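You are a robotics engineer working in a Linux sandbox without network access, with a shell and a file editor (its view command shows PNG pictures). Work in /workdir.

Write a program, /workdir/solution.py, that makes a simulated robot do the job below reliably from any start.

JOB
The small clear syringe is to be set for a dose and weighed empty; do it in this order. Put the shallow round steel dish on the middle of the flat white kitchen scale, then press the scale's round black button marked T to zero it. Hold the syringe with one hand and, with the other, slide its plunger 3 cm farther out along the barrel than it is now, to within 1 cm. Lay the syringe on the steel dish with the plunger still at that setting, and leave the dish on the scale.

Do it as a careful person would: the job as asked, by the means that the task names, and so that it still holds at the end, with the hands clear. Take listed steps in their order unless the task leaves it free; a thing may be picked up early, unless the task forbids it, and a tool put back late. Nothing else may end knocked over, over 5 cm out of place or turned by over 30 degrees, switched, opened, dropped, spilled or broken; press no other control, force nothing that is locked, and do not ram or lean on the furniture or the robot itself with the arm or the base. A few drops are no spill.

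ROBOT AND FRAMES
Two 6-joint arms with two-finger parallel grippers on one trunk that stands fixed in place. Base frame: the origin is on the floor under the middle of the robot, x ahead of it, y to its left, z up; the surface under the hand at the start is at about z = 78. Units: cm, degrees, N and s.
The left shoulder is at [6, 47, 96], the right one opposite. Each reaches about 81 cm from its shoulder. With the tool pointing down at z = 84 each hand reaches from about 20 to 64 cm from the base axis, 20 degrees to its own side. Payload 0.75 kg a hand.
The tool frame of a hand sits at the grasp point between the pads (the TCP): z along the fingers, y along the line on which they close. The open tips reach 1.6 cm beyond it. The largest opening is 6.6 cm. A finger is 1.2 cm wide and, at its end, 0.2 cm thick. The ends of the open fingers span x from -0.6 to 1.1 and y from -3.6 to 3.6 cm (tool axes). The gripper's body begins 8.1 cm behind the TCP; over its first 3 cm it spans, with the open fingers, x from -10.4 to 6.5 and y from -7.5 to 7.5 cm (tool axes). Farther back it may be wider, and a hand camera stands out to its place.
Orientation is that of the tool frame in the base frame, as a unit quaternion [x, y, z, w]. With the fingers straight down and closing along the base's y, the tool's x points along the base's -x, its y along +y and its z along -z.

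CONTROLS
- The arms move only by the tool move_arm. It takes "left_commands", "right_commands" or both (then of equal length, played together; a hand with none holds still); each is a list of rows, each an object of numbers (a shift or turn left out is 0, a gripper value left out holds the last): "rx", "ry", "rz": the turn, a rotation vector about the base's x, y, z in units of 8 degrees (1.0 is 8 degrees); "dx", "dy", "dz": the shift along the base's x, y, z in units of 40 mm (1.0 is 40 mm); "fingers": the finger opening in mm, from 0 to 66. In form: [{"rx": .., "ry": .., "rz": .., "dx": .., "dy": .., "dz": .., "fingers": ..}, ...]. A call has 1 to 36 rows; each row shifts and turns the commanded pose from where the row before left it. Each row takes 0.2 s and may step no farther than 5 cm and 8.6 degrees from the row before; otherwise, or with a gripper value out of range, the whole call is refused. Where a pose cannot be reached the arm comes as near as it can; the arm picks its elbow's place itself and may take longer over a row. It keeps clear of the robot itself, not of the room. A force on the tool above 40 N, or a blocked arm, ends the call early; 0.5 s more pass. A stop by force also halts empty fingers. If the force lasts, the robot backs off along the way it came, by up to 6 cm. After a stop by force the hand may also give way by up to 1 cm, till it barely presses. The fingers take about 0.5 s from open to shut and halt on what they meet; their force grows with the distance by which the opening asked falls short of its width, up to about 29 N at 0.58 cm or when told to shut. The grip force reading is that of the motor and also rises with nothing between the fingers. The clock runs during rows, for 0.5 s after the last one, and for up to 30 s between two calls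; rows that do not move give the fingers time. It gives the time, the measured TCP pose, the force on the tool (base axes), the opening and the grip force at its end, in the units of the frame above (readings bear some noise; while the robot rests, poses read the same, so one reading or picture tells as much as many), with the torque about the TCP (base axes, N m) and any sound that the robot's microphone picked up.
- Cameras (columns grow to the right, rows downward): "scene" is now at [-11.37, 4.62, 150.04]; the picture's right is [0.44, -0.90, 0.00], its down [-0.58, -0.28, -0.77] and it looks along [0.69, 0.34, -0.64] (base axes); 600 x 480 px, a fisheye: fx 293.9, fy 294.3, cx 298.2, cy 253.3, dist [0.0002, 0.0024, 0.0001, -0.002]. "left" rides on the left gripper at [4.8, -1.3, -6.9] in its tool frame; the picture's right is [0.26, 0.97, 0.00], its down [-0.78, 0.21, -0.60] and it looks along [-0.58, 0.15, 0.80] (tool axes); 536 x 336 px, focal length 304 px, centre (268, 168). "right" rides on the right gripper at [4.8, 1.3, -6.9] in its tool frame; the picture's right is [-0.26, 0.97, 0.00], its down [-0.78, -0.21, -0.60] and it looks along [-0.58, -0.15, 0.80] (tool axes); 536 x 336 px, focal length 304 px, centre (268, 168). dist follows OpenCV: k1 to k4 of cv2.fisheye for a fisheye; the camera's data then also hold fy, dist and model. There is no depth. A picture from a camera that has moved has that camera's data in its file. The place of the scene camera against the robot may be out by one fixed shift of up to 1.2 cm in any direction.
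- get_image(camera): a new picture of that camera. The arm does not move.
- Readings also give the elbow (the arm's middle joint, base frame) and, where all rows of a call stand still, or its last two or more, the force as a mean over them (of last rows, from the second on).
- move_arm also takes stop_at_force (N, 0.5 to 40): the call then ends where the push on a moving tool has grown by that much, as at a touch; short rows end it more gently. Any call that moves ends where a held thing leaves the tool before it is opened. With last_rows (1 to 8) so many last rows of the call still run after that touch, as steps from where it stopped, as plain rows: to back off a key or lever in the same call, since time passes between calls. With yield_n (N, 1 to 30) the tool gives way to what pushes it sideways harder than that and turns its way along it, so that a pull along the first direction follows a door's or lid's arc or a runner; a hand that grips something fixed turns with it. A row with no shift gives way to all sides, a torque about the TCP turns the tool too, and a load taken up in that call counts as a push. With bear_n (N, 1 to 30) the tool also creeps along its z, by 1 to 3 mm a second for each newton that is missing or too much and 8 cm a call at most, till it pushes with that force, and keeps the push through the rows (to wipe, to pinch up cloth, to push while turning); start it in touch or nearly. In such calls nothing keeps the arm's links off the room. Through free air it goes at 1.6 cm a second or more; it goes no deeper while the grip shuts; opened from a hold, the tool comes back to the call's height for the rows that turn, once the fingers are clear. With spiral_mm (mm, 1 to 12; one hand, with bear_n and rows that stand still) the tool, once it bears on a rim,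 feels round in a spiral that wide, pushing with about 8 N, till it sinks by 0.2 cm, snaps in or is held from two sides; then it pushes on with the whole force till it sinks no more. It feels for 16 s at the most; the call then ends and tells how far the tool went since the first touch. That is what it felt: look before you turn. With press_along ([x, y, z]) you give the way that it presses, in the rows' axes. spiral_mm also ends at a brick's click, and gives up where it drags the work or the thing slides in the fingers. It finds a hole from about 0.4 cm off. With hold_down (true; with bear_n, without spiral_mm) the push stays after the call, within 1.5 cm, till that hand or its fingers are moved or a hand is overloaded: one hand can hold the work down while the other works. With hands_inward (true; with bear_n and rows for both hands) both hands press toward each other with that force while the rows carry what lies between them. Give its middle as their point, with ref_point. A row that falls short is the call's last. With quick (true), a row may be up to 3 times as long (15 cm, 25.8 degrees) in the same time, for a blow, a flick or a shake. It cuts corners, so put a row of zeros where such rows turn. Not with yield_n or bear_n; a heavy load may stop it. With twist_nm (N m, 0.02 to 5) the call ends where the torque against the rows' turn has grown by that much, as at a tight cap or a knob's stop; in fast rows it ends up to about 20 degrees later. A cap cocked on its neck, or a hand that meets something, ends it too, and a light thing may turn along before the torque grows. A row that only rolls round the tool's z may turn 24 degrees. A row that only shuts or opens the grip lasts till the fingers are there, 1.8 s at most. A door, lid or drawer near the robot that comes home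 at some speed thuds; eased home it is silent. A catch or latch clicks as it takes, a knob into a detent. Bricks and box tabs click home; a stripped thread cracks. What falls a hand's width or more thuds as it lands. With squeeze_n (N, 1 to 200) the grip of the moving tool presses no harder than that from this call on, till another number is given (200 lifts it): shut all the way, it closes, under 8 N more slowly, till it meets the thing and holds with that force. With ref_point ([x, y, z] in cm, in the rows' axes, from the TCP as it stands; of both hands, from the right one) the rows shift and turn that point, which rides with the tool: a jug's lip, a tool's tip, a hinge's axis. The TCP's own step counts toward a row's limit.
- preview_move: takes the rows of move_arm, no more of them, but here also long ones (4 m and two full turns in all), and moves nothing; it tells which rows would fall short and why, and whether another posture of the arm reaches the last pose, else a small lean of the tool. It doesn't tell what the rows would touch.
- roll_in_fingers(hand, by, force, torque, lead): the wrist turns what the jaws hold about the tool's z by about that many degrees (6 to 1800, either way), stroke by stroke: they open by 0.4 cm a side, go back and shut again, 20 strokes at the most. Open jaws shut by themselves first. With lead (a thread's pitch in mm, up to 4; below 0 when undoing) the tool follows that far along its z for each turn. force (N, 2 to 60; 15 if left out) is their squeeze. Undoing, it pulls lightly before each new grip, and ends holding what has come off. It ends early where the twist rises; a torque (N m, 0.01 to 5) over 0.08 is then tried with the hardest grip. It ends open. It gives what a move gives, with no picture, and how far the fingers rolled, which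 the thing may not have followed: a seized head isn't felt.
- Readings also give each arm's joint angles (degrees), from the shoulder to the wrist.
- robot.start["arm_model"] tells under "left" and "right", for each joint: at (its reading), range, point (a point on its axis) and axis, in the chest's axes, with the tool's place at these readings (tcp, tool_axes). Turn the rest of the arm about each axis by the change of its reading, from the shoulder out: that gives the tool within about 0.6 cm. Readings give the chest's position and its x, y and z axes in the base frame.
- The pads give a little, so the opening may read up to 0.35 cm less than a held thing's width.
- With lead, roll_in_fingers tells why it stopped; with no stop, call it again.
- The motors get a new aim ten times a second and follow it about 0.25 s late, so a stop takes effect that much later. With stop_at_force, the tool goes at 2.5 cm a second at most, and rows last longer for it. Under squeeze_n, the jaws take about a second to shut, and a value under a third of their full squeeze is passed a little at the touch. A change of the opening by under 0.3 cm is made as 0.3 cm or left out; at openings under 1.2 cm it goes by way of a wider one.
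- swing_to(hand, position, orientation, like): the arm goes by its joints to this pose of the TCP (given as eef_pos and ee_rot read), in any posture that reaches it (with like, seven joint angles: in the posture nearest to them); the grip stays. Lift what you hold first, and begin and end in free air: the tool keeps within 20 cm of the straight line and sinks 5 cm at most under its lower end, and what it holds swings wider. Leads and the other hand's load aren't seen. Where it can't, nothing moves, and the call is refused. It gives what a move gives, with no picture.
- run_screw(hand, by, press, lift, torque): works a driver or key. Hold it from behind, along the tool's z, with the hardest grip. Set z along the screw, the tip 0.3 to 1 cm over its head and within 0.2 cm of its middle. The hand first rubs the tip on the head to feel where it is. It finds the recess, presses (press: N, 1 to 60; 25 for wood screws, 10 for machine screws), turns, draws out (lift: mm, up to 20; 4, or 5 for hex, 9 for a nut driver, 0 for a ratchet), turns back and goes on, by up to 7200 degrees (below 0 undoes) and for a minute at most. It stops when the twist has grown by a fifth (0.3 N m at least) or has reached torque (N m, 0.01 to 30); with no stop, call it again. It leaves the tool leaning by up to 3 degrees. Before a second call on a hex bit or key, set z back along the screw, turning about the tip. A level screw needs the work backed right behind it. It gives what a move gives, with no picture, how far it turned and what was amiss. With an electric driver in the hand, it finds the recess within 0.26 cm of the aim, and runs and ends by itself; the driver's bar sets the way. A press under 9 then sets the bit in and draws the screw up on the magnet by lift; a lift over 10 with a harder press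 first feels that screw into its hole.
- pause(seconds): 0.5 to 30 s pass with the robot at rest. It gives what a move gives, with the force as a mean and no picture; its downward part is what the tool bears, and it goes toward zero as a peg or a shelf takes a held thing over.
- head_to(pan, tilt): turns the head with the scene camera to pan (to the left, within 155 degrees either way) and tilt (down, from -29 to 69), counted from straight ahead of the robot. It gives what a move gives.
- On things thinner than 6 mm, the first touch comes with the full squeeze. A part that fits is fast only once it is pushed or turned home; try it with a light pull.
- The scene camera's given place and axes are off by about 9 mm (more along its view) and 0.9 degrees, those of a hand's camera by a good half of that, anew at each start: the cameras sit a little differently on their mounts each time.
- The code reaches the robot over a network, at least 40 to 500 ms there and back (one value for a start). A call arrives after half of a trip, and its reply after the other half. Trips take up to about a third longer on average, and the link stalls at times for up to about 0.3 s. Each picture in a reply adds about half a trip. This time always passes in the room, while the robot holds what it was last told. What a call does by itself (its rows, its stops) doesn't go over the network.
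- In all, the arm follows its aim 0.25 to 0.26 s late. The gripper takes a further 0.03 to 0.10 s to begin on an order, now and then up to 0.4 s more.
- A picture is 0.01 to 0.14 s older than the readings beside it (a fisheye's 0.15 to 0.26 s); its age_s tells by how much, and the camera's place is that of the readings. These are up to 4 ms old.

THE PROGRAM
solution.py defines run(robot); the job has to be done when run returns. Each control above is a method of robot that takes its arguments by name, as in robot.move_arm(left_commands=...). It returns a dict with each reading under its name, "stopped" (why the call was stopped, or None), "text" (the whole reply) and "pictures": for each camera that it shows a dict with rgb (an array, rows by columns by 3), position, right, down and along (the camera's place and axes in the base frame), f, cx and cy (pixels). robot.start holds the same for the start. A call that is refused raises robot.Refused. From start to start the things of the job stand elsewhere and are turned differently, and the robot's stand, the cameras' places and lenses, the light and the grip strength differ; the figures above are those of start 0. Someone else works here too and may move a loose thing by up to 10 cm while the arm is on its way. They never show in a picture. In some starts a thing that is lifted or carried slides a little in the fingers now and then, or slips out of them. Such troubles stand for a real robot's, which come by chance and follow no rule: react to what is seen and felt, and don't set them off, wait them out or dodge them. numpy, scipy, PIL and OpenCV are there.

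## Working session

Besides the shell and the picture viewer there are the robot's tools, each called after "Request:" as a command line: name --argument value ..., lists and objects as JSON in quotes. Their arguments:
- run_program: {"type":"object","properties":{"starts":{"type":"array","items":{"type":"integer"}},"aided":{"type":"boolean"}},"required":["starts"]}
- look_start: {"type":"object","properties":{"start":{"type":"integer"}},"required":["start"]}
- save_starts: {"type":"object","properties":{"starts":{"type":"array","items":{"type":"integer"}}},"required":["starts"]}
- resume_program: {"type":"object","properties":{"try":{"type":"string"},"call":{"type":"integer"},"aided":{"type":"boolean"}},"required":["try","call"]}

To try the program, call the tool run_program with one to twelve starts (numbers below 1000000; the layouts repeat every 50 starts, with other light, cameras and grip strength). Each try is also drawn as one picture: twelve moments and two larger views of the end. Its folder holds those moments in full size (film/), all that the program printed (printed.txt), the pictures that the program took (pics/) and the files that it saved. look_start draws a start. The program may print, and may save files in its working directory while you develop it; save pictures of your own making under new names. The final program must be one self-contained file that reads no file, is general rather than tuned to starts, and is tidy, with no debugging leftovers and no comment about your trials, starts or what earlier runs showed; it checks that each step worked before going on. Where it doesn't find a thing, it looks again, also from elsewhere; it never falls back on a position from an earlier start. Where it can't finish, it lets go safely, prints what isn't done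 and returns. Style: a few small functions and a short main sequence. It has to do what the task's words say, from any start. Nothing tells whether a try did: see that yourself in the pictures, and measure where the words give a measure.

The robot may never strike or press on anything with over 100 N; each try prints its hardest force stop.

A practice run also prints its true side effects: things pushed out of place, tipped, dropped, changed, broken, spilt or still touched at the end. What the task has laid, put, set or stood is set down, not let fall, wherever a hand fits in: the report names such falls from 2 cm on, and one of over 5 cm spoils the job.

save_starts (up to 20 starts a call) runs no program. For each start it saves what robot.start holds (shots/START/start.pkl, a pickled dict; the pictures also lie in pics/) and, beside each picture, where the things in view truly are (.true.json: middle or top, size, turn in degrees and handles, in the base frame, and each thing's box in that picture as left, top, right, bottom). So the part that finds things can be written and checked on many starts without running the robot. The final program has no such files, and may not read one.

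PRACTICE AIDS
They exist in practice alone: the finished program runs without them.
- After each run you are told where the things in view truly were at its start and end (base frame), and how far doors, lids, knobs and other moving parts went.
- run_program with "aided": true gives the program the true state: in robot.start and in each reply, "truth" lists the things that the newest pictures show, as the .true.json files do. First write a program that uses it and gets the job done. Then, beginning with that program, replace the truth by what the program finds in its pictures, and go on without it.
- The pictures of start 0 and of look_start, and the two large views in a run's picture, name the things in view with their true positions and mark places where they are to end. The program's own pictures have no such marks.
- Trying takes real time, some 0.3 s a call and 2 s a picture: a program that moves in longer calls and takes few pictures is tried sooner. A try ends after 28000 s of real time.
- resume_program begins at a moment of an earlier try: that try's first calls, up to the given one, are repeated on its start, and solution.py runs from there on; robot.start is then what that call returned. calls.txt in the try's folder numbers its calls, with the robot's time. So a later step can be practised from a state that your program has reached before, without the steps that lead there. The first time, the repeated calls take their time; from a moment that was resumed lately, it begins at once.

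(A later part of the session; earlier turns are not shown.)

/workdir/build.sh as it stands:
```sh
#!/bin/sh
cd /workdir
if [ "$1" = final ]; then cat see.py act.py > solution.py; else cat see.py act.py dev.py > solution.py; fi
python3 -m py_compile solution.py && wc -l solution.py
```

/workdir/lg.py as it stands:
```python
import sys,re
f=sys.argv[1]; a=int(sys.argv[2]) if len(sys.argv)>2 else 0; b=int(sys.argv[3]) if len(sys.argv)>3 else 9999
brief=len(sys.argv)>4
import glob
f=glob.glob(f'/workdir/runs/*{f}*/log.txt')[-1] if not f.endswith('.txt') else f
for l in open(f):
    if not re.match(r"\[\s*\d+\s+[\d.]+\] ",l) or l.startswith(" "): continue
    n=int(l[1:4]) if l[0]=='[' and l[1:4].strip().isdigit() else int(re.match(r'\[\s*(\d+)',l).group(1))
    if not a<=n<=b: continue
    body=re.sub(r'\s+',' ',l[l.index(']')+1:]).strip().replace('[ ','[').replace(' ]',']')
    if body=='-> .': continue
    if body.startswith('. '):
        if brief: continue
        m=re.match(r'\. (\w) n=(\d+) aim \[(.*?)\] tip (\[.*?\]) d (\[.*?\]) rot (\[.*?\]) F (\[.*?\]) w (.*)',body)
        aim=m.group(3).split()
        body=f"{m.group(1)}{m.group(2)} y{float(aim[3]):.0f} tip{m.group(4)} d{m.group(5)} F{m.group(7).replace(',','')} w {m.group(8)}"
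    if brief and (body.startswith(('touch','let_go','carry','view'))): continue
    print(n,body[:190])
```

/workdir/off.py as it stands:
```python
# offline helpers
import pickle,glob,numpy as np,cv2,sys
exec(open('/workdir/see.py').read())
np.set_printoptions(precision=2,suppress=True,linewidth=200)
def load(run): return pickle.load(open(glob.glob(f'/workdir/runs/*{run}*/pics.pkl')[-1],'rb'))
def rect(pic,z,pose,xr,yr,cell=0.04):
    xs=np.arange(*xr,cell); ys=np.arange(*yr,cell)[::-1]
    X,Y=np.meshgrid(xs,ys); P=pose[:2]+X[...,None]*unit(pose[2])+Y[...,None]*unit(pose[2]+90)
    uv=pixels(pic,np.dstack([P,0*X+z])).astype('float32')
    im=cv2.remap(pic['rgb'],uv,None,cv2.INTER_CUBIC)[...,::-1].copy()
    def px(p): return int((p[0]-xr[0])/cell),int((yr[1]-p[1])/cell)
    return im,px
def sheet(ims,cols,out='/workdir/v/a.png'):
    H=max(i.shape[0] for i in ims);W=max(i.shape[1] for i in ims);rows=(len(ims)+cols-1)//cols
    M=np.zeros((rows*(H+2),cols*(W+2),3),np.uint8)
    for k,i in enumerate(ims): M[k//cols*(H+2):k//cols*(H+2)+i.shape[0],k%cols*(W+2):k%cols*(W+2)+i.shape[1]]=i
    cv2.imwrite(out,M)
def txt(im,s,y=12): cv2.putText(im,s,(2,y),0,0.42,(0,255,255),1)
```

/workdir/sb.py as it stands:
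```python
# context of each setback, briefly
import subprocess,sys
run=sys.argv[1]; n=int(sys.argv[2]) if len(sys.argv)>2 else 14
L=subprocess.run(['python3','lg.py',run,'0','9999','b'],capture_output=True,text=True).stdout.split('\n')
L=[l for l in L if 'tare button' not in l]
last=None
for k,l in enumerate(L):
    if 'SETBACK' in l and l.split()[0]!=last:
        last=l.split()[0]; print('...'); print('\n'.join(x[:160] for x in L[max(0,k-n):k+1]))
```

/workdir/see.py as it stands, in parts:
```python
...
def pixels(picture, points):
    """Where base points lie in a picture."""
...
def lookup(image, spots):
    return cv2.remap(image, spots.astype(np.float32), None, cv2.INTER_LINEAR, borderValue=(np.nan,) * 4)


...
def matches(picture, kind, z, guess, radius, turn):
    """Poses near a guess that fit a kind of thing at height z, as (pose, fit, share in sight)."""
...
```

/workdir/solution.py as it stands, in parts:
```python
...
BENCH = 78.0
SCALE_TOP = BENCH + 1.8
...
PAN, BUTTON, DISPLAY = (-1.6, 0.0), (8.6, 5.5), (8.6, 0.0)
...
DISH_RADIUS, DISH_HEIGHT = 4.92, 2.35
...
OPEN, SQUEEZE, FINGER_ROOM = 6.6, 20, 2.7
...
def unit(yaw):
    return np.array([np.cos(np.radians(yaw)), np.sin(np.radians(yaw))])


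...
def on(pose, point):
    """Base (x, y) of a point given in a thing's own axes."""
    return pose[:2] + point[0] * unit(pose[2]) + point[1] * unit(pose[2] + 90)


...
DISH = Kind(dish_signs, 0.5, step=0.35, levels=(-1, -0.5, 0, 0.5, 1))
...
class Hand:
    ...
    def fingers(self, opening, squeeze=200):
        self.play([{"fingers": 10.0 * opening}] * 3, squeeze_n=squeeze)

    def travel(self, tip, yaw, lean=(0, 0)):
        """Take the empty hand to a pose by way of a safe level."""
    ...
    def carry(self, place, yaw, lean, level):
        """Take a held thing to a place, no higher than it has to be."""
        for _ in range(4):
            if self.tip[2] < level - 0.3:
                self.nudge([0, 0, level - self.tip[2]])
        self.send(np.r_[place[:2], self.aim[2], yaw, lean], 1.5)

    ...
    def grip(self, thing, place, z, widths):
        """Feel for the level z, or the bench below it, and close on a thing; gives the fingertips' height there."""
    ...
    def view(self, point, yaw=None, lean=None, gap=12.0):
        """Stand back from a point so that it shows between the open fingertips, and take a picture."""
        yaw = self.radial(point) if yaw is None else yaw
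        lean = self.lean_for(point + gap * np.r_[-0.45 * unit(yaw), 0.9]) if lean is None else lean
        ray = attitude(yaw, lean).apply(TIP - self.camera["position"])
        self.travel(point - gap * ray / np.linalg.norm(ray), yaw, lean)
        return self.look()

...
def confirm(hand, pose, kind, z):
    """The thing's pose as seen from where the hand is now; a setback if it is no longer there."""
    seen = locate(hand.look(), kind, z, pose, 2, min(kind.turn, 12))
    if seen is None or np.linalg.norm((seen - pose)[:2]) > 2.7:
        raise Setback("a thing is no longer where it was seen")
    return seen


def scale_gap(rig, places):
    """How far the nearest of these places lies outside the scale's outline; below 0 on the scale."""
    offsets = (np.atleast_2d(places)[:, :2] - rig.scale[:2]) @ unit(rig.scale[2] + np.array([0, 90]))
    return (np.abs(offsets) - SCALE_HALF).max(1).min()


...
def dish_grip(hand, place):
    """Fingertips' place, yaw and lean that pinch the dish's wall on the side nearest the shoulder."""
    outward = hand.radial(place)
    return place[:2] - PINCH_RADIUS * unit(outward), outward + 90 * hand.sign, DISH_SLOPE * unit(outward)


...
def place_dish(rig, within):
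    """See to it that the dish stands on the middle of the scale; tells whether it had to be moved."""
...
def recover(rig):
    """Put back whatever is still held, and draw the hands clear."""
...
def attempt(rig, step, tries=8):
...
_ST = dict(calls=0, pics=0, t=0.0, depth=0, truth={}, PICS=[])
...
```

Request:
run_program --starts '[77,53,58,60]' --aided true

```text
start 77: the program ran to its end; ended at 155 s after 117 calls; force stops 0; side effects: none; picture: runs/019_start77/film.png
truly, at the start (base frame, cm): screw dish middle [33.2, -3.4, 79.2], turned -14.0 degrees; kitchen scale pan top [45.0, 15.2, 79.8], turned 180.0 degrees; kitchen scale tare button middle [39.5, 25.6, 79.9], slid to -0.0 (shut 0.0, open 0.2); syringe middle [39.7, -16.1, 78.8], turned 9.0 degrees; syringe plunger middle [43.1, -15.6, 78.9], slid to 1.0 (shut 0.0, open 5.4); kitchen scale middle [45.0, 17.0, 78.9], turned 180.0 degrees; striped mug middle [58.6, -35.9, 82.5], turned -149.0 degrees; blue screwdriver middle [68.7, -20.6, 78.7], turned -172.0 degrees; espresso cup middle [63.0, 10.0, 80.8], turned -160.0 degrees; flat brush middle [65.8, -27.7, 78.4], turned -170.0 degrees; coffee spout middle [54.2, -55.6, 92.6], slid to 0.0 (shut 0.0, open 1.2); pocket torch middle [67.2, -6.1, 79.7], turned 20.0 degrees; drip grid middle [46.0, -54.9, 81.3], turned 180.0 degrees
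truly, at the end (base frame, cm): screw dish middle [44.8, 16.0, 81.0], turned 2.0 degrees; kitchen scale pan top [45.0, 15.2, 79.8], turned 180.0 degrees; kitchen scale tare button middle [39.5, 25.6, 79.9], slid to -0.0 (shut 0.0, open 0.2); syringe middle [39.7, -16.1, 78.8], turned 9.0 degrees; syringe plunger middle [43.1, -15.6, 78.9], slid to 1.0 (shut 0.0, open 5.4); cup size dial middle [56.8, -47.5, 105.6], turned to 0.0 degrees (shut 0.0, open 120.0); kitchen scale middle [45.0, 17.0, 78.9], turned 180.0 degrees; drip grid middle [46.0, -54.9, 81.3], turned 180.0 degrees; coffee spout middle [54.2, -55.6, 92.6], slid to 0.0 (shut 0.0, open 1.2); striped mug middle [58.6, -35.9, 82.5], turned -149.0 degrees; casing screw middle [60.7, 33.7, 78.2], turned -20.0 degrees; drip tray middle [55.2, -56.3, 80.5], slid to 11.5 (shut 0.0, open 23.0); pliers middle [60.2, 44.2, 78.8], turned 158.0 degrees; casing screw middle [63.6, 31.9, 78.2], turned -125.0 degrees; grounds box middle [59.0, -57.4, 83.3], turned 180.0 degrees; casing screw middle [67.1, 34.2, 78.2], turned -80.0 degrees
truly, parts that move: kitchen scale tare button slides from 0 (shut) to 2 (open) mm: -0 at the start, -0 to 2 on the way, -0 at the end; syringe plunger slides from 0 (shut) to 54 (open) mm: 10 at the start, 10 to 10 on the way, 10 at the end; coffee spout slides from 0 (shut) to 12 (open) mm: 0 at the start, 0 to 0 on the way, 0 at the end; torch switch slides from 0 (shut) to 6 (open) mm: -0 at the start, -0 to -0 on the way, -0 at the end; drip tray slides from 0 (shut) to 230 (open) mm: 115 at the start, 115 to 115 on the way, 115 at the end; aroma dial turns from 0 (shut) to 120 (open) degrees: 0 at the start, 0 to 0 on the way, 0 at the end; rail bracket slides from 0 (shut) to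 8 (open) mm: 0 at the start, 0 to 0 on the way, 0 at the end; cup size dial turns from 0 (shut) to 120 (open) degrees: 0 at the start, 0 to 0 on the way, 0 at the end
Setback: the left hand was stopped: stopped in row 2 (left hand): the held thing left the tool; the commanded pose is now the measured one
Done.
calls 117 pics 21 time 155.0

start 53: the program ran to its end; ended at 219 s after 155 calls; force stops 0; side effects: none; picture: runs/019_start53/film.png
truly, at the start (base frame, cm): screw dish middle [30.4, -11.8, 79.2], turned -21.0 degrees; kitchen scale pan top [40.0, 10.2, 79.8], turned 180.0 degrees; kitchen scale tare button middle [34.5, 20.6, 79.9], slid to -0.0 (shut 0.0, open 0.2); syringe middle [43.7, -15.1, 78.8], turned 6.0 degrees; syringe plunger middle [47.1, -14.8, 78.9], slid to 1.0 (shut 0.0, open 5.4); kitchen scale middle [40.0, 12.0, 78.9], turned 180.0 degrees; striped mug middle [53.6, -40.9, 82.5], turned -149.0 degrees; torch switch middle [61.3, -11.5, 81.6], slid to -0.0 (shut 0.0, open 0.6); blue screwdriver middle [63.7, -25.6, 78.7], turned -172.0 degrees; pocket torch middle [62.2, -11.1, 79.7], turned 20.0 degrees; flat brush middle [60.8, -32.7, 78.4], turned -170.0 degrees; espresso cup middle [58.0, 5.0, 80.8], turned -160.0 degrees; coffee spout middle [49.2, -60.6, 92.6], slid to 0.0 (shut 0.0, open 1.2); grey screwdriver middle [74.9, -23.0, 79.1], turned -178.0 degrees; drip grid middle [41.0, -59.9, 81.3], turned 180.0 degrees
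truly, at the end (base frame, cm): screw dish middle [39.3, 10.2, 81.0], turned -10.0 degrees; kitchen scale pan top [40.0, 10.2, 79.8], turned 180.0 degrees; kitchen scale tare button middle [34.5, 20.6, 79.9], slid to -0.0 (shut 0.0, open 0.2); syringe middle [43.7, -15.1, 78.8], turned 6.0 degrees; syringe plunger middle [47.1, -14.8, 78.9], slid to 1.0 (shut 0.0, open 5.4); striped mug middle [53.6, -40.9, 82.5], turned -149.0 degrees; kitchen scale middle [40.0, 12.0, 78.9], turned 180.0 degrees; coffee spout middle [49.2, -60.6, 92.6], slid to 0.0 (shut 0.0, open 1.2); drip grid middle [41.0, -59.9, 81.3], turned 180.0 degrees; casing screw middle [55.7, 28.7, 78.2], turned -20.0 degrees; pliers middle [55.2, 39.2, 78.8], turned 158.0 degrees; hex key middle [50.5, 56.5, 78.2], turned -65.0 degrees; casing screw middle [58.6, 26.9, 78.2], turned -125.0 degrees; drip tray middle [50.2, -61.2, 80.5], slid to 11.5 (shut 0.0, open 23.0); flat brush middle [60.8, -32.7, 78.4], turned -170.0 degrees; blue screwdriver middle [63.7, -25.6, 78.7], turned -172.0 degrees
truly, parts that move: kitchen scale tare button slides from 0 (shut) to 2 (open) mm: -0 at the start, -0 to 2 on the way, -0 at the end; syringe plunger slides from 0 (shut) to 54 (open) mm: 10 at the start, 10 to 10 on the way, 10 at the end; torch switch slides from 0 (shut) to 6 (open) mm: -0 at the start, -0 to -0 on the way, -0 at the end; coffee spout slides from 0 (shut) to 12 (open) mm: 0 at the start, 0 to 0 on the way, 0 at the end; drip tray slides from 0 (shut) to 230 (open) mm: 115 at the start, 115 to 115 on the way, 115 at the end; aroma dial turns from 0 (shut) to 120 (open) degrees: 0 at the start, 0 to 0 on the way, 0 at the end
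test drop in move_dish at 0.6 height 5.4
Setback: test drop
Setback: the left hand was stopped: stopped in row 6 (left hand): the held thing left the tool; the commanded pose is now the measured one
Done.
calls 155 pics 25 time 219.0

start 58: the program ran to its end; ended at 174 s after 129 calls; force stops 0; side effects: none; picture: runs/019_start58/film.png
truly, at the start (base frame, cm): screw dish middle [39.8, -6.1, 79.2], turned -9.0 degrees; kitchen scale pan top [45.0, 10.2, 79.8], turned 180.0 degrees; kitchen scale tare button middle [39.5, 20.6, 79.9], slid to -0.0 (shut 0.0, open 0.2); syringe middle [43.0, -18.6, 78.8], turned 136.0 degrees; syringe plunger middle [40.6, -16.2, 78.9], slid to 1.0 (shut 0.0, open 5.4); kitchen scale middle [45.0, 12.0, 78.9], turned 180.0 degrees; casing screw middle [60.7, 28.7, 78.2], turned -20.0 degrees; espresso cup middle [63.0, 5.0, 80.8], turned -160.0 degrees; casing screw middle [63.6, 26.9, 78.2], turned -125.0 degrees; casing screw middle [67.1, 29.2, 78.2], turned -80.0 degrees; espresso cup middle [71.0, 10.0, 80.8], turned -90.0 degrees; pliers middle [60.2, 39.2, 78.8], turned 158.0 degrees; striped mug middle [58.6, -40.9, 82.5], turned -149.0 degrees; casing screw middle [69.3, 27.7, 78.2], turned -160.0 degrees; torch switch middle [66.3, -11.5, 81.6], slid to -0.0 (shut 0.0, open 0.6); worn piston seal middle [73.0, 21.0, 78.2], turned 180.0 degrees
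truly, at the end (base frame, cm): screw dish middle [44.8, 10.3, 81.0], turned 15.0 degrees; kitchen scale pan top [45.0, 10.2, 79.8], turned 180.0 degrees; kitchen scale tare button middle [39.5, 20.6, 79.9], slid to -0.0 (shut 0.0, open 0.2); syringe middle [43.0, -18.6, 78.8], turned 136.0 degrees; syringe plunger middle [40.6, -16.2, 78.9], slid to 1.0 (shut 0.0, open 5.4); cup size dial middle [56.8, -52.5, 105.6], turned to 0.0 degrees (shut 0.0, open 120.0); kitchen scale middle [45.0, 12.0, 78.9], turned 180.0 degrees; drip grid middle [46.0, -59.9, 81.3], turned 180.0 degrees; striped mug middle [58.6, -40.9, 82.5], turned -149.0 degrees; casing screw middle [60.7, 28.7, 78.2], turned -20.0 degrees; pliers middle [60.2, 39.2, 78.8], turned 158.0 degrees; casing screw middle [63.6, 26.9, 78.2], turned -125.0 degrees; drip tray middle [55.2, -61.3, 80.5], slid to 11.5 (shut 0.0, open 23.0); aroma dial middle [56.7, -68.5, 105.3], turned to 0.0 degrees (shut 0.0, open 120.0); flat brush middle [65.8, -32.7, 78.4], turned -170.0 degrees; flat screwdriver middle [63.0, 49.5, 79.5], turned -163.0 degrees
truly, parts that move: kitchen scale tare button slides from 0 (shut) to 2 (open) mm: -0 at the start, -0 to 2 on the way, -0 at the end; syringe plunger slides from 0 (shut) to 54 (open) mm: 10 at the start, 10 to 10 on the way, 10 at the end; torch switch slides from 0 (shut) to 6 (open) mm: -0 at the start, -0 to -0 on the way, -0 at the end; drip tray slides from 0 (shut) to 230 (open) mm: 115 at the start, 115 to 115 on the way, 115 at the end; cup size dial turns from 0 (shut) to 120 (open) degrees: 0 at the start, 0 to 0 on the way, 0 at the end; aroma dial turns from 0 (shut) to 120 (open) degrees: 0 at the start, 0 to 0 on the way, 0 at the end
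test drop in move_dish at 0.6 height 4.7
Setback: test drop
Done.
calls 129 pics 21 time 173.6

start 60: the program ran to its end; ended at 196 s after 127 calls; force stops 0; side effects: none; picture: runs/019_start60/film.png
truly, at the start (base frame, cm): screw dish middle [30.4, -15.0, 79.2], turned -93.0 degrees; kitchen scale pan top [45.0, 5.2, 79.8], turned 180.0 degrees; kitchen scale tare button middle [39.5, 15.6, 79.9], slid to -0.0 (shut 0.0, open 0.2); syringe middle [51.6, -20.6, 78.8], turned 109.0 degrees; syringe plunger middle [50.5, -17.4, 78.9], slid to 1.0 (shut 0.0, open 5.4); kitchen scale middle [45.0, 7.0, 78.9], turned 180.0 degrees; espresso cup middle [63.0, 0.0, 80.8], turned -160.0 degrees; casing screw middle [60.7, 23.7, 78.2], turned -20.0 degrees; cup size dial middle [56.8, -57.5, 105.6], turned to 0.0 degrees (shut 0.0, open 120.0); casing screw middle [63.6, 21.9, 78.2], turned -125.0 degrees; espresso cup middle [71.0, 5.0, 80.8], turned -90.0 degrees; striped mug middle [58.6, -45.9, 82.5], turned -149.0 degrees; torch switch middle [66.3, -16.5, 81.6], slid to -0.0 (shut 0.0, open 0.6); casing screw middle [67.1, 24.2, 78.2], turned -80.0 degrees; blue screwdriver middle [68.7, -30.6, 78.7], turned -172.0 degrees; pocket torch middle [67.2, -16.1, 79.7], turned 20.0 degrees
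truly, at the end (base frame, cm): screw dish middle [45.1, 5.5, 81.0], turned -84.0 degrees; kitchen scale pan top [45.0, 5.2, 79.8], turned -180.0 degrees; kitchen scale tare button middle [39.5, 15.6, 79.9], slid to -0.0 (shut 0.0, open 0.2); syringe middle [51.6, -20.6, 78.8], turned 109.0 degrees; syringe plunger middle [50.5, -17.4, 78.9], slid to 1.0 (shut 0.0, open 5.4); striped mug middle [58.6, -45.9, 82.5], turned -149.0 degrees; kitchen scale middle [45.0, 7.0, 78.9], turned -180.0 degrees; drip grid middle [45.9, -64.9, 81.3], turned 180.0 degrees; pliers middle [60.2, 34.2, 78.8], turned 158.0 degrees; casing screw middle [60.7, 23.7, 78.2], turned -20.0 degrees; flat screwdriver middle [63.0, 44.5, 79.5], turned -163.0 degrees; casing screw middle [63.6, 21.9, 78.2], turned -125.0 degrees; blue screwdriver middle [68.7, -30.6, 78.7], turned -172.0 degrees; flat brush middle [65.8, -37.7, 78.4], turned -170.0 degrees
truly, parts that move: kitchen scale tare button slides from 0 (shut) to 2 (open) mm: -0 at the start, -0 to 2 on the way, -0 at the end; syringe plunger slides from 0 (shut) to 54 (open) mm: 10 at the start, 10 to 10 on the way, 10 at the end; cup size dial turns from 0 (shut) to 120 (open) degrees: 0 at the start, 0 to 0 on the way, 0 at the end; torch switch slides from 0 (shut) to 6 (open) mm: -0 at the start, -0 to -0 on the way, -0 at the end; coffee spout slides from 0 (shut) to 12 (open) mm: 0 at the start, 0 to 0 on the way, 0 at the end
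test drop in move_dish at 0.6 height 5.0
Setback: test drop
Done.
calls 127 pics 21 time 196.2
```

```bash
cd /workdir; python3 sb.py 019_start77 16; python3 sb.py 019_start53 24 | tail -26; grep -l "left the tool" runs/*/printed.txt; ls runs | wc -l
```

```text
...
26 matches dish_signs z=80.35 [([33.21, -3.38, 0.0], 0.87, 1.0), ([27.68, -21.66, 0.0], 0.42, 1.0), ([39.36, 1.32, 0.0], 0.38, 1.0), ([27.24, -10.16, 0.0], 0.4,
28 locate dish_signs z=80.35 r=8 [([33.84, -3.17, 0.0], 0.74, 1.0, -0.5), ([31.06, -2.63, 0.0], 0.4, 0.93, 1.0)] 0.4s
28 locate dish_signs z=80.35 r=1 [([33.84, -3.17, 0.0], 0.75, 1.0, -0.5)] 0.1s
28 -> left
28 truth screw dish [33.2, -3.4, 79.2] -14.0
28 move_dish . left [44.88 15.54]
31 confirm left [33.84 -3.17 0.] dish_signs 80.35
32 locate dish_signs z=80.35 r=2 [([33.37, -3.01, 0.0], 0.84, 0.52, -0.5), ([35.31, -0.54, 0.0], 0.41, 0.68, -0.5)] 0.2s
32 -> [33.37 -3.01 0.]
32 truth screw dish [33.2, -3.4, 79.2] -14.0
32 truth syringe [39.7, -16.1, 78.8] 9.0
32 truth syringe plunger [43.1, -15.6, 78.9] None
32 grip left [33.37 -3.01 0.] [31.36 0.67] 78.00 (0.12, 0.80)
45 -> 78.21
46 -> 0.65
48 TEXT ["left joints allow a turn about the tool's z of: [260.0, -80.0]", 'stopped in row 2 (left hand): the held thing left the tool; the commanded pose is no
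48 SETBACK the left hand was stopped: stopped in row 2 (left hand): the held thing left the tool; the commanded pose is now the measured one
...
51 SETBACK test drop
51 recover .
54 tare .
54 place_dish . 1.30
54 find_scale .
56 locate scale_signs z=79.80 r=8 [([39.76, 12.01, 90.12], 0.9, 0.91, 0.0), ([43.89, 12.18, 90.93], 0.51, 0.9, 0.0)] 0.1s
56 locate scale_signs z=79.80 r=1 [([39.74, 12.01, 90.23], 0.9, 0.92, 0.0)] 0.0s
56 truth kitchen scale [40.0, 12.0, 78.9] 180.0
56 find_dish .
58 locate dish_signs z=82.15 r=8 [([35.19, 1.77, 0.0], 0.84, 1.0, 0.0), ([32.99, 2.55, 0.0], 0.63, 0.81, 0.0)] 0.4s
58 locate dish_signs z=82.15 r=1 [([35.19, 1.76, 0.0], 0.84, 1.0, 0.0)] 0.1s
58 -> left
58 truth screw dish [35.2, 1.5, 81.0] -12.0
58 move_dish . left [39.74 10.41]
61 confirm left [35.19 1.76 0.] dish_signs 82.15
62 locate dish_signs z=82.15 r=2 [([35.92, 2.06, 0.0], 0.83, 0.42, -1.0), ([33.67, 2.35, 0.0], 0.67, 0.41, -1.0)] 0.2s
62 -> [35.92 2.06 0.]
62 truth screw dish [35.2, 1.5, 81.0] -12.0
62 truth syringe [43.7, -15.1, 78.8] 6.0
62 truth syringe plunger [47.1, -14.8, 78.9] None
62 grip left [35.92 2.06 0.] [33.6 5.55] 79.80 (0.12, 0.80)
74 -> 80.47
75 -> 0.58
79 TEXT ["left joints allow a turn about the tool's z of: [260.0, -90.0]", 'stopped in row 6 (left hand): the held thing left the tool; the commanded pose is no
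79 SETBACK the left hand was stopped: stopped in row 6 (left hand): the held thing left the tool; the commanded pose is now the measured one
runs/015_start38/printed.txt
runs/019_start53/printed.txt
runs/019_start77/printed.txt
74
```

```bash
cd /workdir; python3 lg.py 019_start77 44 62 | grep -v 'tare button' | grep -v 'truth syringe' | cut -c1-190 | uniq; echo; python3 lg.py 019_start53 73 92 | grep -v 'tare button' | grep -v 'truth syringe' | cut -c1-190 | uniq
```

```text
44 l2 y29 tip[31.29 0.68 78.21] d[-0.31 0.26 0.84] F[-3.1 3.7 13.5] w 3.25 1.3
45 l2 y29 tip[31.27 0.69 78.19] d[-0.33 0.28 0.08] F[-2.1 2.4 2.9] w 3.19 0.1
45 -> 78.21
46 l3 y29 tip[31.34 0.79 78.18] d[-0.26 0.38 0.07] F[-0.8 2.6 2.8] w 0.39 20.9
46 -> 0.65
46 carry left [37.61 11.07] 42.22 [15.19 -16.73] 81.95
47 l4 y29 tip[30.92 1.49 80.01] d[-0.68 1.07 -1.87] F[-1.9 3.5 -10.0] w 0.32 17.7
48 TEXT ["left joints allow a turn about the tool's z of: [260.0, -80.0]", 'stopped in row 2 (left hand): the held thing left the tool; the commanded pose is now the measured one']
48 l2 y29 tip[31.12 1.26 82.17] d[0. 0. 0.] F[-4.2 6.0 -1.9] w 0.0 25.7
48 SETBACK the left hand was stopped: stopped in row 2 (left hand): the held thing left the tool; the commanded pose is now the measured one
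48 recover .
48 let_go left
49 l3 y29 tip[31.07 1.22 82.17] d[-0.05 -0.04 0.] F[2.0 -4.6 2.4] w 2.21 0.0
50 l6 y29 tip[30.94 1.38 88.5] d[-0.17 0.13 -1.67] F[-2.7 1.9 -9.1] w 2.21 0.1
51 l3 y29 tip[30.97 1.36 88.73] d[-0.14 0.11 -1.44] F[-2.5 3.7 -8.4] w 6.6 0.0
51 tare .
51 place_dish . 1.30
51 find_scale .
51 view left [44.9 17.14 79.8] gap=24
52 l14 y-38 tip[34.21 20.93 100.21] d[-0.04 -0.54 -0.66] F[-1.6 1.5 -10.0] w 6.6 0.0
53 locate scale_signs z=79.80 r=8 [([45.13, 17.31, 89.38], 0.98, 0.88, 0.0), ([45.07, 14.32, -90.17], 0.61, 0.85, 0.0)] 0.1s
53 locate scale_signs z=79.80 r=1 [([45.13, 17.32, 89.31], 0.98, 0.88, 0.0)] 0.0s
53 truth kitchen scale [45.0, 17.0, 78.9] 180.0
53 find_dish .
53 view left [33.15 -2.54 80.35] gap=12
54 l8 y-61 tip[29.49 1.51 91.34] d[0.34 -0.07 0.46] F[-11.0 23.0 -5.8] w 6.6 0.0
55 locate dish_signs z=80.35 r=8 [([33.53, -2.9, 0.0], 0.74, 1.0, 0.0), ([31.13, -2.45, 0.0], 0.42, 0.93, 1.0)] 0.4s
55 locate dish_signs z=80.35 r=1 [([33.53, -2.91, 0.0], 0.74, 1.0, 0.0)] 0.1s
55 -> left
55 truth screw dish [33.0, -3.2, 79.2] -20.0
55 move_dish . left [45.11 15.72]
56 l18 y29 tip[31.39 0.56 86.89] d[-0.11 -0.2 -1.11] F[9.3 -18.0 -2.3] w 6.6 0.1
57 l2 y29 tip[31.62 0.35 84.42] d[0.12 -0.41 0.92] F[2.4 -5.2 5.4] w 6.6 0.2
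58 l3 y29 tip[31.7 0.43 84.31] d[0.2 -0.34 0.81] F[2.1 -4.6 5.5] w 3.19 0.0
58 confirm left [33.53 -2.91 0.] dish_signs 80.35
59 locate dish_signs z=80.35 r=2 [([33.09, -2.81, 0.0], 0.82, 0.53, 0.0), ([34.97, -0.31, 0.0], 0.42, 0.64, 0.5)] 0.2s
59 -> [33.09 -2.81 0.]
59 truth screw dish [33.0, -3.2, 79.2] -20.0
59 grip left [33.09 -2.81 0.] [31.08 0.88] 78.00 (0.12, 0.80)
59 touch left [31.08 0.88 78.69]
60 l2 y29 tip[31.11 0.89 83.12] d[0.23 -0.33 0.82] F[2.9 -5.0 6.5] w 3.19 0.1
61 l2 y29 tip[31.07 0.94 81.96] d[0.21 -0.27 0.86] F[1.6 -2.6 6.5] w 3.19 0.1
62 l2 y29 tip[31.06 0.83 80.8] d[0.19 -0.32 0.9] F[3.8 -4.4 5.2] w 3.19 0.1

73 l2 y33 tip[33.65 5.46 80.47] d[-0.01 0.15 1.11] F[2.0 -0.2 10.2] w 3.19 0.1
74 l3 y33 tip[33.59 5.56 80.45] d[-0.07 0.24 0.08] F[0.8 0.2 -0.5] w 3.11 0.1
74 -> 80.47
75 l3 y33 tip[33.37 5.65 80.37] d[-0.29 0.34 -0.] F[3.0 -1.5 0.8] w 0.39 19.8
75 -> 0.58
75 carry left [36.9 13.5] 42.68 [15.59 -16.91] 81.88
76 l2 y33 tip[33.15 5.98 80.68] d[-0.52 0.66 -1.2] F[-1.1 0.9 -7.7] w 0.39 19.9
77 l2 y33 tip[32.98 6.16 81.47] d[-0.68 0.85 -1.61] F[-0.2 -1.2 -9.7] w 0.34 18.7
78 l1 y33 tip[32.96 6.18 81.84] d[-0.7 0.87 -1.65] F[-1.5 1.1 -10.2] w 0.34 18.4
79 TEXT ["left joints allow a turn about the tool's z of: [260.0, -90.0]", 'stopped in row 6 (left hand): the held thing left the tool; the commanded pose is now the measured one']
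79 l6 y43 tip[36.3 13.7 82.7] d[0. 0. 0.] F[1.3 -1.7 2.1] w 0.0 25.7
79 SETBACK the left hand was stopped: stopped in row 6 (left hand): the held thing left the tool; the commanded pose is now the measured one
79 recover .
79 let_go left
80 l3 y43 tip[36.33 13.72 82.69] d[0.03 0.02 -0.01] F[0.1 1.6 -0.7] w 2.21 0.0
81 l6 y43 tip[36.13 13.83 89.32] d[-0.17 0.13 -1.38] F[-0.6 0.4 -8.8] w 2.21 0.0
82 l3 y43 tip[36.19 13.79 89.49] d[-0.12 0.08 -1.21] F[3.9 -3.8 -7.5] w 6.61 0.1
82 tare .
82 place_dish . 1.30
82 find_scale .
82 view left [39.74 12.01 79.8] gap=24
83 l18 y-46 tip[30.15 17.72 100.07] d[0.28 -0.04 -0.84] F[-1.8 2.8 -9.1] w 6.61 0.0
84 locate scale_signs z=79.80 r=8 [([39.79, 11.95, 90.21], 0.92, 0.89, 0.0), ([43.5, 11.92, 88.4], 0.55, 0.93, 0.0)] 0.1s
84 locate scale_signs z=79.80 r=1 [([39.78, 11.95, 89.94], 0.92, 0.89, 0.0)] 0.0s
84 truth kitchen scale [40.0, 12.0, 78.9] 180.0
84 find_dish .
84 view left [39.43 10.59 82.15] gap=12
85 l4 y-47 tip[34.13 13.81 93.07] d[-0.44 0.22 0.36] F[-11.5 11.8 -3.2] w 6.61 0.1
86 locate dish_signs z=82.15 r=8 [([37.63, 7.15, 0.0], 0.86, 0.81, 0.0), ([35.71, 7.83, 0.0], 0.61, 0.8, -1.0)] 0.4s
86 view left [37.63 7.15 82.15] gap=12
87 l2 y-52 tip[33.11 10.57 92.89] d[0.11 0.09 0.19] F[-10.8 16.7 -4.1] w 6.61 0.1
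88 locate dish_signs z=82.15 r=8 [([37.55, 7.13, 0.0], 0.88, 1.0, 0.0), ([35.44, 7.86, 0.0], 0.65, 0.88, 0.0)] 0.4s
88 locate dish_signs z=82.15 r=1 [([37.54, 7.12, 0.0], 0.88, 1.0, 0.0)] 0.1s
88 -> left
88 truth screw dish [37.6, 6.9, 81.0] -15.0
88 move_dish . left [39.78 10.35]
89 l18 y38 tip[34.91 10.43 86.93] d[-0.03 0.01 -1.07] F[10.8 -13.8 -3.7] w 6.61 0.1
90 l1 y38 tip[35.04 10.3 86.06] d[0.11 -0.12 0.76] F[1.5 -2.1 5.9] w 6.61 0.1
91 l3 y38 tip[35. 10.32 85.86] d[0.06 -0.09 0.56] F[-2.2 4.1 2.1] w 3.19 0.0
91 confirm left [37.54 7.12 0.] dish_signs 82.15
92 locate dish_signs z=82.15 r=2 [([38.13, 7.19, 0.0], 0.9, 0.41, -0.5), ([35.61, 7.36, 0.0], 0.8, 0.38, -0.5)] 0.2s
92 -> [38.13 7.19 0.]
92 truth screw dish [37.6, 6.9, 81.0] -15.0
92 grip left [38.13 7.19 0.] [35.49 10.46] 79.80 (0.12, 0.80)
92 touch left [35.49 10.46 80.48]
```

```bash
cd /workdir; cat > edge.py <<'E'

# ---- development only: drop the dish on the scale's edge again and again
def _edge_test(rig):
    rng = np.random.default_rng(int(abs(rig.robot.start['left_eef_pos'][0]) * 100))
    attempt(rig, lambda rig: place_dish(rig, 1.3))
    for k in range(6):
        try:
            hand = rig.left; goal0 = on(rig.scale, PAN)
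            ang = rng.uniform(-150, -85); gap = rng.uniform(-0.3, 3.6)
            d = next(d for d in np.arange(0, 25, 0.1) if scale_gap(rig, goal0 + d * unit(ang)) > gap)
            goal = goal0 + d * unit(ang)
            z = SCALE_TOP
            spot, yaw, lean = dish_grip(hand, rig.dish)
            hand.travel(np.r_[spot, z + 5.5], yaw, lean); hand.fingers(3.2)
            rig.dish = confirm(hand, rig.dish, DISH, z + DISH_HEIGHT)
            held = hand.grip(rig.dish, dish_grip(hand, rig.dish)[0], z, (0.12, 0.8))
            spot, yaw, lean = dish_grip(hand, goal)
            hand.carry(spot, yaw, lean, SCALE_TOP + held + 1.5)
            hand.fingers(hand.opening + 1.2); hand.fingers(0, SQUEEZE)
        except Setback as e: print('prep', e)
        recover(rig); c0 = _ST['calls']
        hand.view(np.r_[rig.dish[:2], BENCH + 2]); t = _ST['truth']['screw dish']['centre']
        ok = attempt(rig, lambda rig: place_dish(rig, 1.3))
        print(f"edge {k} call {c0} ang {ang:.0f} gap {gap:.1f} dish {t} ok {ok} calls {_ST['calls'] - c0} scale {_ST['truth']['kitchen scale']['centre']} {_ST['truth']['kitchen scale']['yaw']}")
        if not ok: break
tare = _edge_test
def weigh_syringe(rig): pass
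E
./build.sh; cat edge.py >> solution.py
```

```text
1007 solution.py
```

Request:
run_program --starts '[127,103,110]' --aided true

```text
start 127: the program ran to its end; ended at 778 s after 600 calls; force stops 0; side effects: none; picture: runs/020_start127/film.png
truly, at the start (base frame, cm): screw dish middle [33.2, -3.4, 79.2], turned -14.0 degrees; kitchen scale pan top [45.0, 15.2, 79.8], turned 180.0 degrees; kitchen scale tare button middle [39.5, 25.6, 79.9], slid to -0.0 (shut 0.0, open 0.2); syringe middle [39.7, -16.1, 78.8], turned 9.0 degrees; syringe plunger middle [43.1, -15.6, 78.9], slid to 1.0 (shut 0.0, open 5.4); kitchen scale middle [45.0, 17.0, 78.9], turned 180.0 degrees; striped mug middle [58.6, -35.9, 82.5], turned -149.0 degrees; espresso cup middle [63.0, 10.0, 80.8], turned -160.0 degrees; blue screwdriver middle [68.8, -20.6, 78.7], turned -172.0 degrees; flat brush middle [65.9, -27.6, 78.4], turned -170.0 degrees; pocket torch middle [67.2, -6.1, 79.7], turned 20.0 degrees; casing screw middle [60.7, 33.7, 78.2], turned -20.0 degrees; drip grid middle [46.0, -54.9, 81.3], turned -180.0 degrees; casing screw middle [63.6, 31.9, 78.2], turned -125.0 degrees; espresso cup middle [71.0, 15.0, 80.8], turned -90.0 degrees; grey screwdriver middle [79.9, -18.0, 79.1], turned -178.0 degrees
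truly, at the end (base frame, cm): screw dish middle [45.1, 15.6, 81.0], turned 108.0 degrees; kitchen scale pan top [45.0, 15.2, 79.8], turned -179.0 degrees; syringe middle [39.7, -16.1, 78.8], turned 9.0 degrees; syringe plunger middle [43.1, -15.6, 78.9], slid to 1.0 (shut 0.0, open 5.4); cup size dial middle [56.8, -47.4, 105.6], turned to 0.0 degrees (shut 0.0, open 120.0); drip grid middle [46.0, -54.9, 81.3], turned -180.0 degrees; kitchen scale middle [45.0, 17.0, 78.9], turned -179.0 degrees; coffee spout middle [54.2, -55.6, 92.6], slid to 0.0 (shut 0.0, open 1.2); striped mug middle [58.6, -35.9, 82.5], turned -149.0 degrees; drip tray middle [55.3, -56.2, 80.5], slid to 11.5 (shut 0.0, open 23.0); casing screw middle [60.7, 33.7, 78.2], turned -20.0 degrees; pliers middle [60.2, 44.2, 78.8], turned 158.0 degrees; grounds box middle [59.0, -57.4, 83.3], turned -180.0 degrees; flat brush middle [65.9, -27.6, 78.4], turned -170.0 degrees
truly, parts that move: kitchen scale tare button slides from 0 (shut) to 2 (open) mm: -0 at the start, -0 to -0 on the way, -0 at the end; syringe plunger slides from 0 (shut) to 54 (open) mm: 10 at the start, 10 to 10 on the way, 10 at the end; torch switch slides from 0 (shut) to 6 (open) mm: -0 at the start, -0 to -0 on the way, -0 at the end; drip tray slides from 0 (shut) to 230 (open) mm: 115 at the start, 115 to 115 on the way, 115 at the end; aroma dial turns from 0 (shut) to 120 (open) degrees: 0 at the start, 0 to 0 on the way, 0 at the end; cup size dial turns from 0 (shut) to 120 (open) degrees: 0 at the start, 0 to 0 on the way, 0 at the end; coffee spout slides from 0 (shut) to 12 (open) mm: 0 at the start, 0 to 0 on the way, 0 at the end
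edge 0 call 88 ang -107 gap 3.6 dish [40.1, 3.7, 80.3] ok True calls 44 scale [45.0, 17.0, 78.9] -180.0
edge 1 call 155 ang -126 gap 1.2 dish [35.5, 5.6, 80.4] ok True calls 55 scale [45.0, 17.0, 78.9] -180.0
edge 2 call 237 ang -86 gap 3.6 dish [44.9, 2.6, 80.1] ok True calls 43 scale [45.0, 17.0, 78.9] -180.0
Setback: the left hand didn't close on the thing
edge 3 call 305 ang -114 gap 3.0 dish [38.6, 3.3, 80.2] ok True calls 73 scale [45.1, 17.0, 78.9] -179.0
edge 4 call 419 ang -107 gap -0.2 dish [41.6, 6.9, 81.0] ok True calls 50 scale [45.0, 17.0, 78.9] -179.0
edge 5 call 494 ang -119 gap 0.2 dish [38.6, 4.0, 80.3] ok True calls 105 scale [45.0, 17.0, 78.9] -179.0
Done.
calls 600 pics 62 time 777.7

start 103: the program ran to its end; ended at 708 s after 519 calls; force stops 0; side effects: none; picture: runs/020_start103/film.png
truly, at the start (base frame, cm): screw dish middle [30.4, -11.8, 79.2], turned -21.0 degrees; kitchen scale pan top [40.0, 10.2, 79.8], turned 180.0 degrees; kitchen scale tare button middle [34.5, 20.6, 79.9], slid to -0.0 (shut 0.0, open 0.2); syringe middle [43.7, -15.1, 78.8], turned 6.0 degrees; syringe plunger middle [47.1, -14.8, 78.9], slid to 1.0 (shut 0.0, open 5.4); kitchen scale middle [40.0, 12.0, 78.9], turned 180.0 degrees; espresso cup middle [58.0, 5.0, 80.8], turned -160.0 degrees; casing screw middle [55.7, 28.7, 78.2], turned -20.0 degrees; torch switch middle [61.3, -11.5, 81.6], slid to -0.0 (shut 0.0, open 0.6); casing screw middle [58.6, 26.9, 78.2], turned -125.0 degrees; pocket torch middle [62.2, -11.1, 79.7], turned 20.0 degrees; espresso cup middle [66.0, 10.0, 80.8], turned -90.0 degrees; blue screwdriver middle [63.7, -25.6, 78.7], turned -172.0 degrees; casing screw middle [62.1, 29.2, 78.2], turned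 -80.0 degrees; striped mug middle [53.6, -40.9, 82.5], turned -149.0 degrees; pliers middle [55.2, 39.2, 78.8], turned 158.0 degrees
truly, at the end (base frame, cm): screw dish middle [38.9, 10.3, 81.0], turned 68.0 degrees; kitchen scale pan top [40.0, 10.2, 79.8], turned 180.0 degrees; syringe middle [43.7, -15.1, 78.8], turned 6.0 degrees; syringe plunger middle [47.1, -14.8, 78.9], slid to 1.0 (shut 0.0, open 5.4); striped mug middle [53.6, -40.9, 82.5], turned -149.0 degrees; coffee spout middle [49.2, -60.6, 92.6], slid to 0.0 (shut 0.0, open 1.2); drip grid middle [41.0, -59.9, 81.3], turned 180.0 degrees; kitchen scale middle [40.0, 12.0, 78.9], turned 180.0 degrees; casing screw middle [55.7, 28.7, 78.2], turned -20.0 degrees; pliers middle [55.2, 39.2, 78.8], turned 158.0 degrees; hex key middle [50.5, 56.5, 78.2], turned -65.0 degrees; casing screw middle [58.6, 26.9, 78.2], turned -125.0 degrees; drip tray middle [50.2, -61.2, 80.5], slid to 11.5 (shut 0.0, open 23.0); flat brush middle [60.8, -32.7, 78.4], turned -170.0 degrees; blue screwdriver middle [63.7, -25.6, 78.7], turned -172.0 degrees; grounds box middle [54.0, -62.4, 83.3], turned 180.0 degrees
truly, parts that move: kitchen scale tare button slides from 0 (shut) to 2 (open) mm: -0 at the start, -0 to -0 on the way, -0 at the end; syringe plunger slides from 0 (shut) to 54 (open) mm: 10 at the start, 10 to 10 on the way, 10 at the end; torch switch slides from 0 (shut) to 6 (open) mm: -0 at the start, -0 to -0 on the way, -0 at the end; coffee spout slides from 0 (shut) to 12 (open) mm: 0 at the start, 0 to 0 on the way, 0 at the end; drip tray slides from 0 (shut) to 230 (open) mm: 115 at the start, 115 to 115 on the way, 115 at the end; aroma dial turns from 0 (shut) to 120 (open) degrees: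 0 at the start, 0 to 0 on the way, 0 at the end
edge 0 call 93 ang -140 gap 3.0 dish [26.4, 1.5, 79.2] ok True calls 45 scale [40.0, 12.0, 78.9] 180.0
edge 1 call 163 ang -127 gap 1.2 dish [29.3, 0.8, 80.2] ok True calls 59 scale [40.0, 12.0, 78.9] -180.0
edge 2 call 249 ang -131 gap 1.2 dish [27.1, 1.0, 79.2] ok True calls 47 scale [40.0, 12.0, 78.9] -180.0
edge 3 call 321 ang -96 gap 1.2 dish [37.9, -0.5, 80.4] ok True calls 49 scale [40.0, 12.0, 78.9] 180.0
edge 4 call 395 ang -115 gap 3.6 dish [32.2, -5.3, 79.2] ok True calls 50 scale [40.0, 12.0, 78.9] 180.0
edge 5 call 470 ang -146 gap 3.2 dish [26.4, 4.3, 79.2] ok True calls 48 scale [40.0, 12.0, 78.9] 180.0
Done.
calls 519 pics 58 time 707.8

start 110: the program ran to its end; ended at 1630 s after 1117 calls; force stops 0; side effects: screw dish doesn't lie flat; picture: runs/020_start110/film.png
truly, at the start (base frame, cm): screw dish middle [30.4, -15.0, 79.2], turned -93.0 degrees; kitchen scale pan top [45.0, 5.2, 79.8], turned 180.0 degrees; kitchen scale tare button middle [39.5, 15.6, 79.9], slid to -0.0 (shut 0.0, open 0.2); syringe middle [51.6, -20.6, 78.8], turned 109.0 degrees; syringe plunger middle [50.5, -17.4, 78.9], slid to 1.0 (shut 0.0, open 5.4); kitchen scale middle [45.0, 7.0, 78.9], turned 180.0 degrees; casing screw middle [60.7, 23.7, 78.2], turned -20.0 degrees; espresso cup middle [63.0, 0.0, 80.8], turned -160.0 degrees; casing screw middle [63.6, 21.9, 78.2], turned -125.0 degrees; pliers middle [60.2, 34.2, 78.8], turned 158.0 degrees; casing screw middle [67.1, 24.2, 78.2], turned -80.0 degrees; espresso cup middle [71.0, 5.0, 80.8], turned -90.0 degrees; striped mug middle [58.6, -45.9, 82.5], turned -149.0 degrees; torch switch middle [66.3, -16.5, 81.6], slid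 to -0.0 (shut 0.0, open 0.6); blue screwdriver middle [68.7, -30.6, 78.7], turned -172.0 degrees; pocket torch middle [67.2, -16.1, 79.7], turned 20.0 degrees
truly, at the end (base frame, cm): screw dish middle [38.5, -6.5, 80.2], turned -49.0 degrees; kitchen scale pan top [45.0, 5.2, 79.8], turned 180.0 degrees; kitchen scale tare button middle [39.5, 15.6, 79.9], slid to -0.0 (shut 0.0, open 0.2); syringe middle [51.6, -20.6, 78.8], turned 109.0 degrees; syringe plunger middle [50.5, -17.4, 78.9], slid to 1.0 (shut 0.0, open 5.4); striped mug middle [58.6, -45.9, 82.5], turned -149.0 degrees; kitchen scale middle [45.0, 7.0, 78.9], turned 180.0 degrees; drip grid middle [45.9, -64.9, 81.3], turned 180.0 degrees; pliers middle [60.2, 34.2, 78.8], turned 158.0 degrees; blue screwdriver middle [68.7, -30.6, 78.7], turned -172.0 degrees; flat screwdriver middle [63.0, 44.5, 79.5], turned -163.0 degrees; flat brush middle [65.8, -37.7, 78.4], turned -170.0 degrees; drip tray middle [55.2, -66.3, 80.5], slid to 11.5 (shut 0.0, open 23.0)
truly, parts that move: kitchen scale tare button slides from 0 (shut) to 2 (open) mm: -0 at the start, -0 to -0 on the way, -0 at the end; syringe plunger slides from 0 (shut) to 54 (open) mm: 10 at the start, 10 to 10 on the way, 10 at the end; torch switch slides from 0 (shut) to 6 (open) mm: -0 at the start, -0 to -0 on the way, -0 at the end; drip tray slides from 0 (shut) to 230 (open) mm: 115 at the start, 115 to 115 on the way, 115 at the end; coffee spout slides from 0 (shut) to 12 (open) mm: 0 at the start, 0 to 0 on the way, 0 at the end
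edge 0 call 97 ang -138 gap 3.2 dish [31.6, -3.2, 79.2] ok True calls 45 scale [45.0, 7.0, 78.9] 180.0
Setback: the dish wasn't found
Setback: the left hand didn't close on the thing
edge 1 call 168 ang -120 gap 2.7 dish [37.1, -6.6, 80.2] ok True calls 193 scale [45.0, 7.0, 78.9] 180.0
Setback: the dish wasn't found
Setback: the dish wasn't found
Setback: the dish wasn't found
Setback: the dish wasn't found
Setback: the dish wasn't found
Setback: the dish wasn't found
Setback: the dish wasn't found
Setback: the dish wasn't found
edge 2 call 390 ang -112 gap 2.9 dish [38.5, -6.5, 80.2] ok False calls 726 scale [45.0, 7.0, 78.9] 180.0
Done.
calls 1117 pics 378 time 1630.2
```

```bash
cd /workdir; cat > t34.py <<'E'
from off import *
import re
from multiprocessing import Pool
SL=[np.zeros(2)]
_px=pixels
class TV(TopView):
    def __init__(self, picture, z, centre, half):
        self.cell = 0.06
        self.corner = np.asarray(centre[:2]) - half
        steps = np.arange(0, 2 * half, self.cell)
        x, y = np.meshgrid(self.corner[0] + steps, self.corner[1] + steps)
        rgb = picture["rgb"].astype(np.float32) + 8
        rgb[picture["hidden"]] = np.nan
        rgb = cv2.GaussianBlur(lookup(rgb, pixels(picture, np.dstack([x, y, z+SL[0][0]*(x-centre[0])+SL[0][1]*(y-centre[1])]))), (3, 3), 0)
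        self.image = np.log(np.dstack([rgb.mean(2) / 255, rgb[..., 2] / rgb[..., 0]]))
import off; off.TopView=TV
D=[];cnt={}
for d in sorted(glob.glob('runs/0*')):
    if not re.search('020_|018_start77',d): continue
    for e in pickle.load(open(d+'/pics.pkl','rb')):
        if e['signs']!='dish_signs' or e['args'][1] not in (8,2) or 'screw dish' not in e['truth']: continue
        t=np.array(e['truth']['screw dish']['centre']); near=np.linalg.norm(t[:2]-e['args'][0][:2])<4
        cl='tilt' if near and 79.6<t[2]<80.7 else 'flat' if near else 'none' if np.linalg.norm(t[:2]-e['args'][0][:2])>14 else None
        key=(d,cl,tuple(np.round(e['args'][0][:2]/2)),e['args'][1]); cnt[key]=cnt.get(key,0)+1
        if cl and cnt[key]==1: D.append(dict(e,run=d[5:],cl=cl,t=t))
def f(k):
    e=D[k]; out=[]
    for sl in [None]+list(range(0,360,45)):
        SL[0]=np.zeros(2) if sl is None else 0.33*unit(sl)
        if sl is None: found=[m for l in DISH.levels for m in off.matches(e['pic'],DISH,e['z']+l,*e['args'])]
        else: found=off.matches(e['pic'],DISH,81.3,*e['args'])
        p,fit,s=max(found,key=lambda m:m[1]*np.sqrt(m[2]),default=(np.zeros(3),0,0)); out.append((fit,s,p[0]-e['t'][0],p[1]-e['t'][1]))
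    return np.array(out)
if __name__=='__main__':
    R=Pool(2).map(f,range(len(D))); pickle.dump(([dict(e,pic=None) for e in D],R),open('r34.pkl','wb'))
    for cl in ('tilt','flat','none'):
        print(cl)
        for e,r in zip(D,R):
            if e['cl']!=cl: continue
            k=1+np.argmax(r[1:,0]*np.sqrt(r[1:,1]))
            if cl=='tilt' or (cl=='flat' and r[k,0]>r[0,0]-0.03) or (cl=='none' and r[k,0]>0.45): print(e['run'][4:],e['call'],'r',e['args'][1],'flat',r[0],'tilt',45*(k-1),r[k])
    print(len(D),[sum(e['cl']==c for e in D) for c in ('tilt','flat','none')])
E
time OMP_NUM_THREADS=1 python3 t34.py
```

```text
multiprocessing.pool.RemoteTraceback: 
"""
Traceback (most recent call last):
  File "/workdir/t34.py", line 30, in f
    if sl is None: found=[m for l in DISH.levels for m in off.matches(e['pic'],DISH,e['z']+l,*e['args'])]
                                                          ~~~~~~~~~~~^^^^^^^^^^^^^^^^^^^^^^^^^^^^^^^^^^^
TypeError: matches() takes 6 positional arguments but 7 were given
"""

The above exception was the direct cause of the following exception:

Traceback (most recent call last):
  File "/workdir/t34.py", line 35, in <module>
    R=Pool(2).map(f,range(len(D))); pickle.dump(([dict(e,pic=None) for e in D],R),open('r34.pkl','wb'))
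TypeError: matches() takes 6 positional arguments but 7 were given

real	0m2.524s
user	0m3.769s
sys	0m0.285s
```

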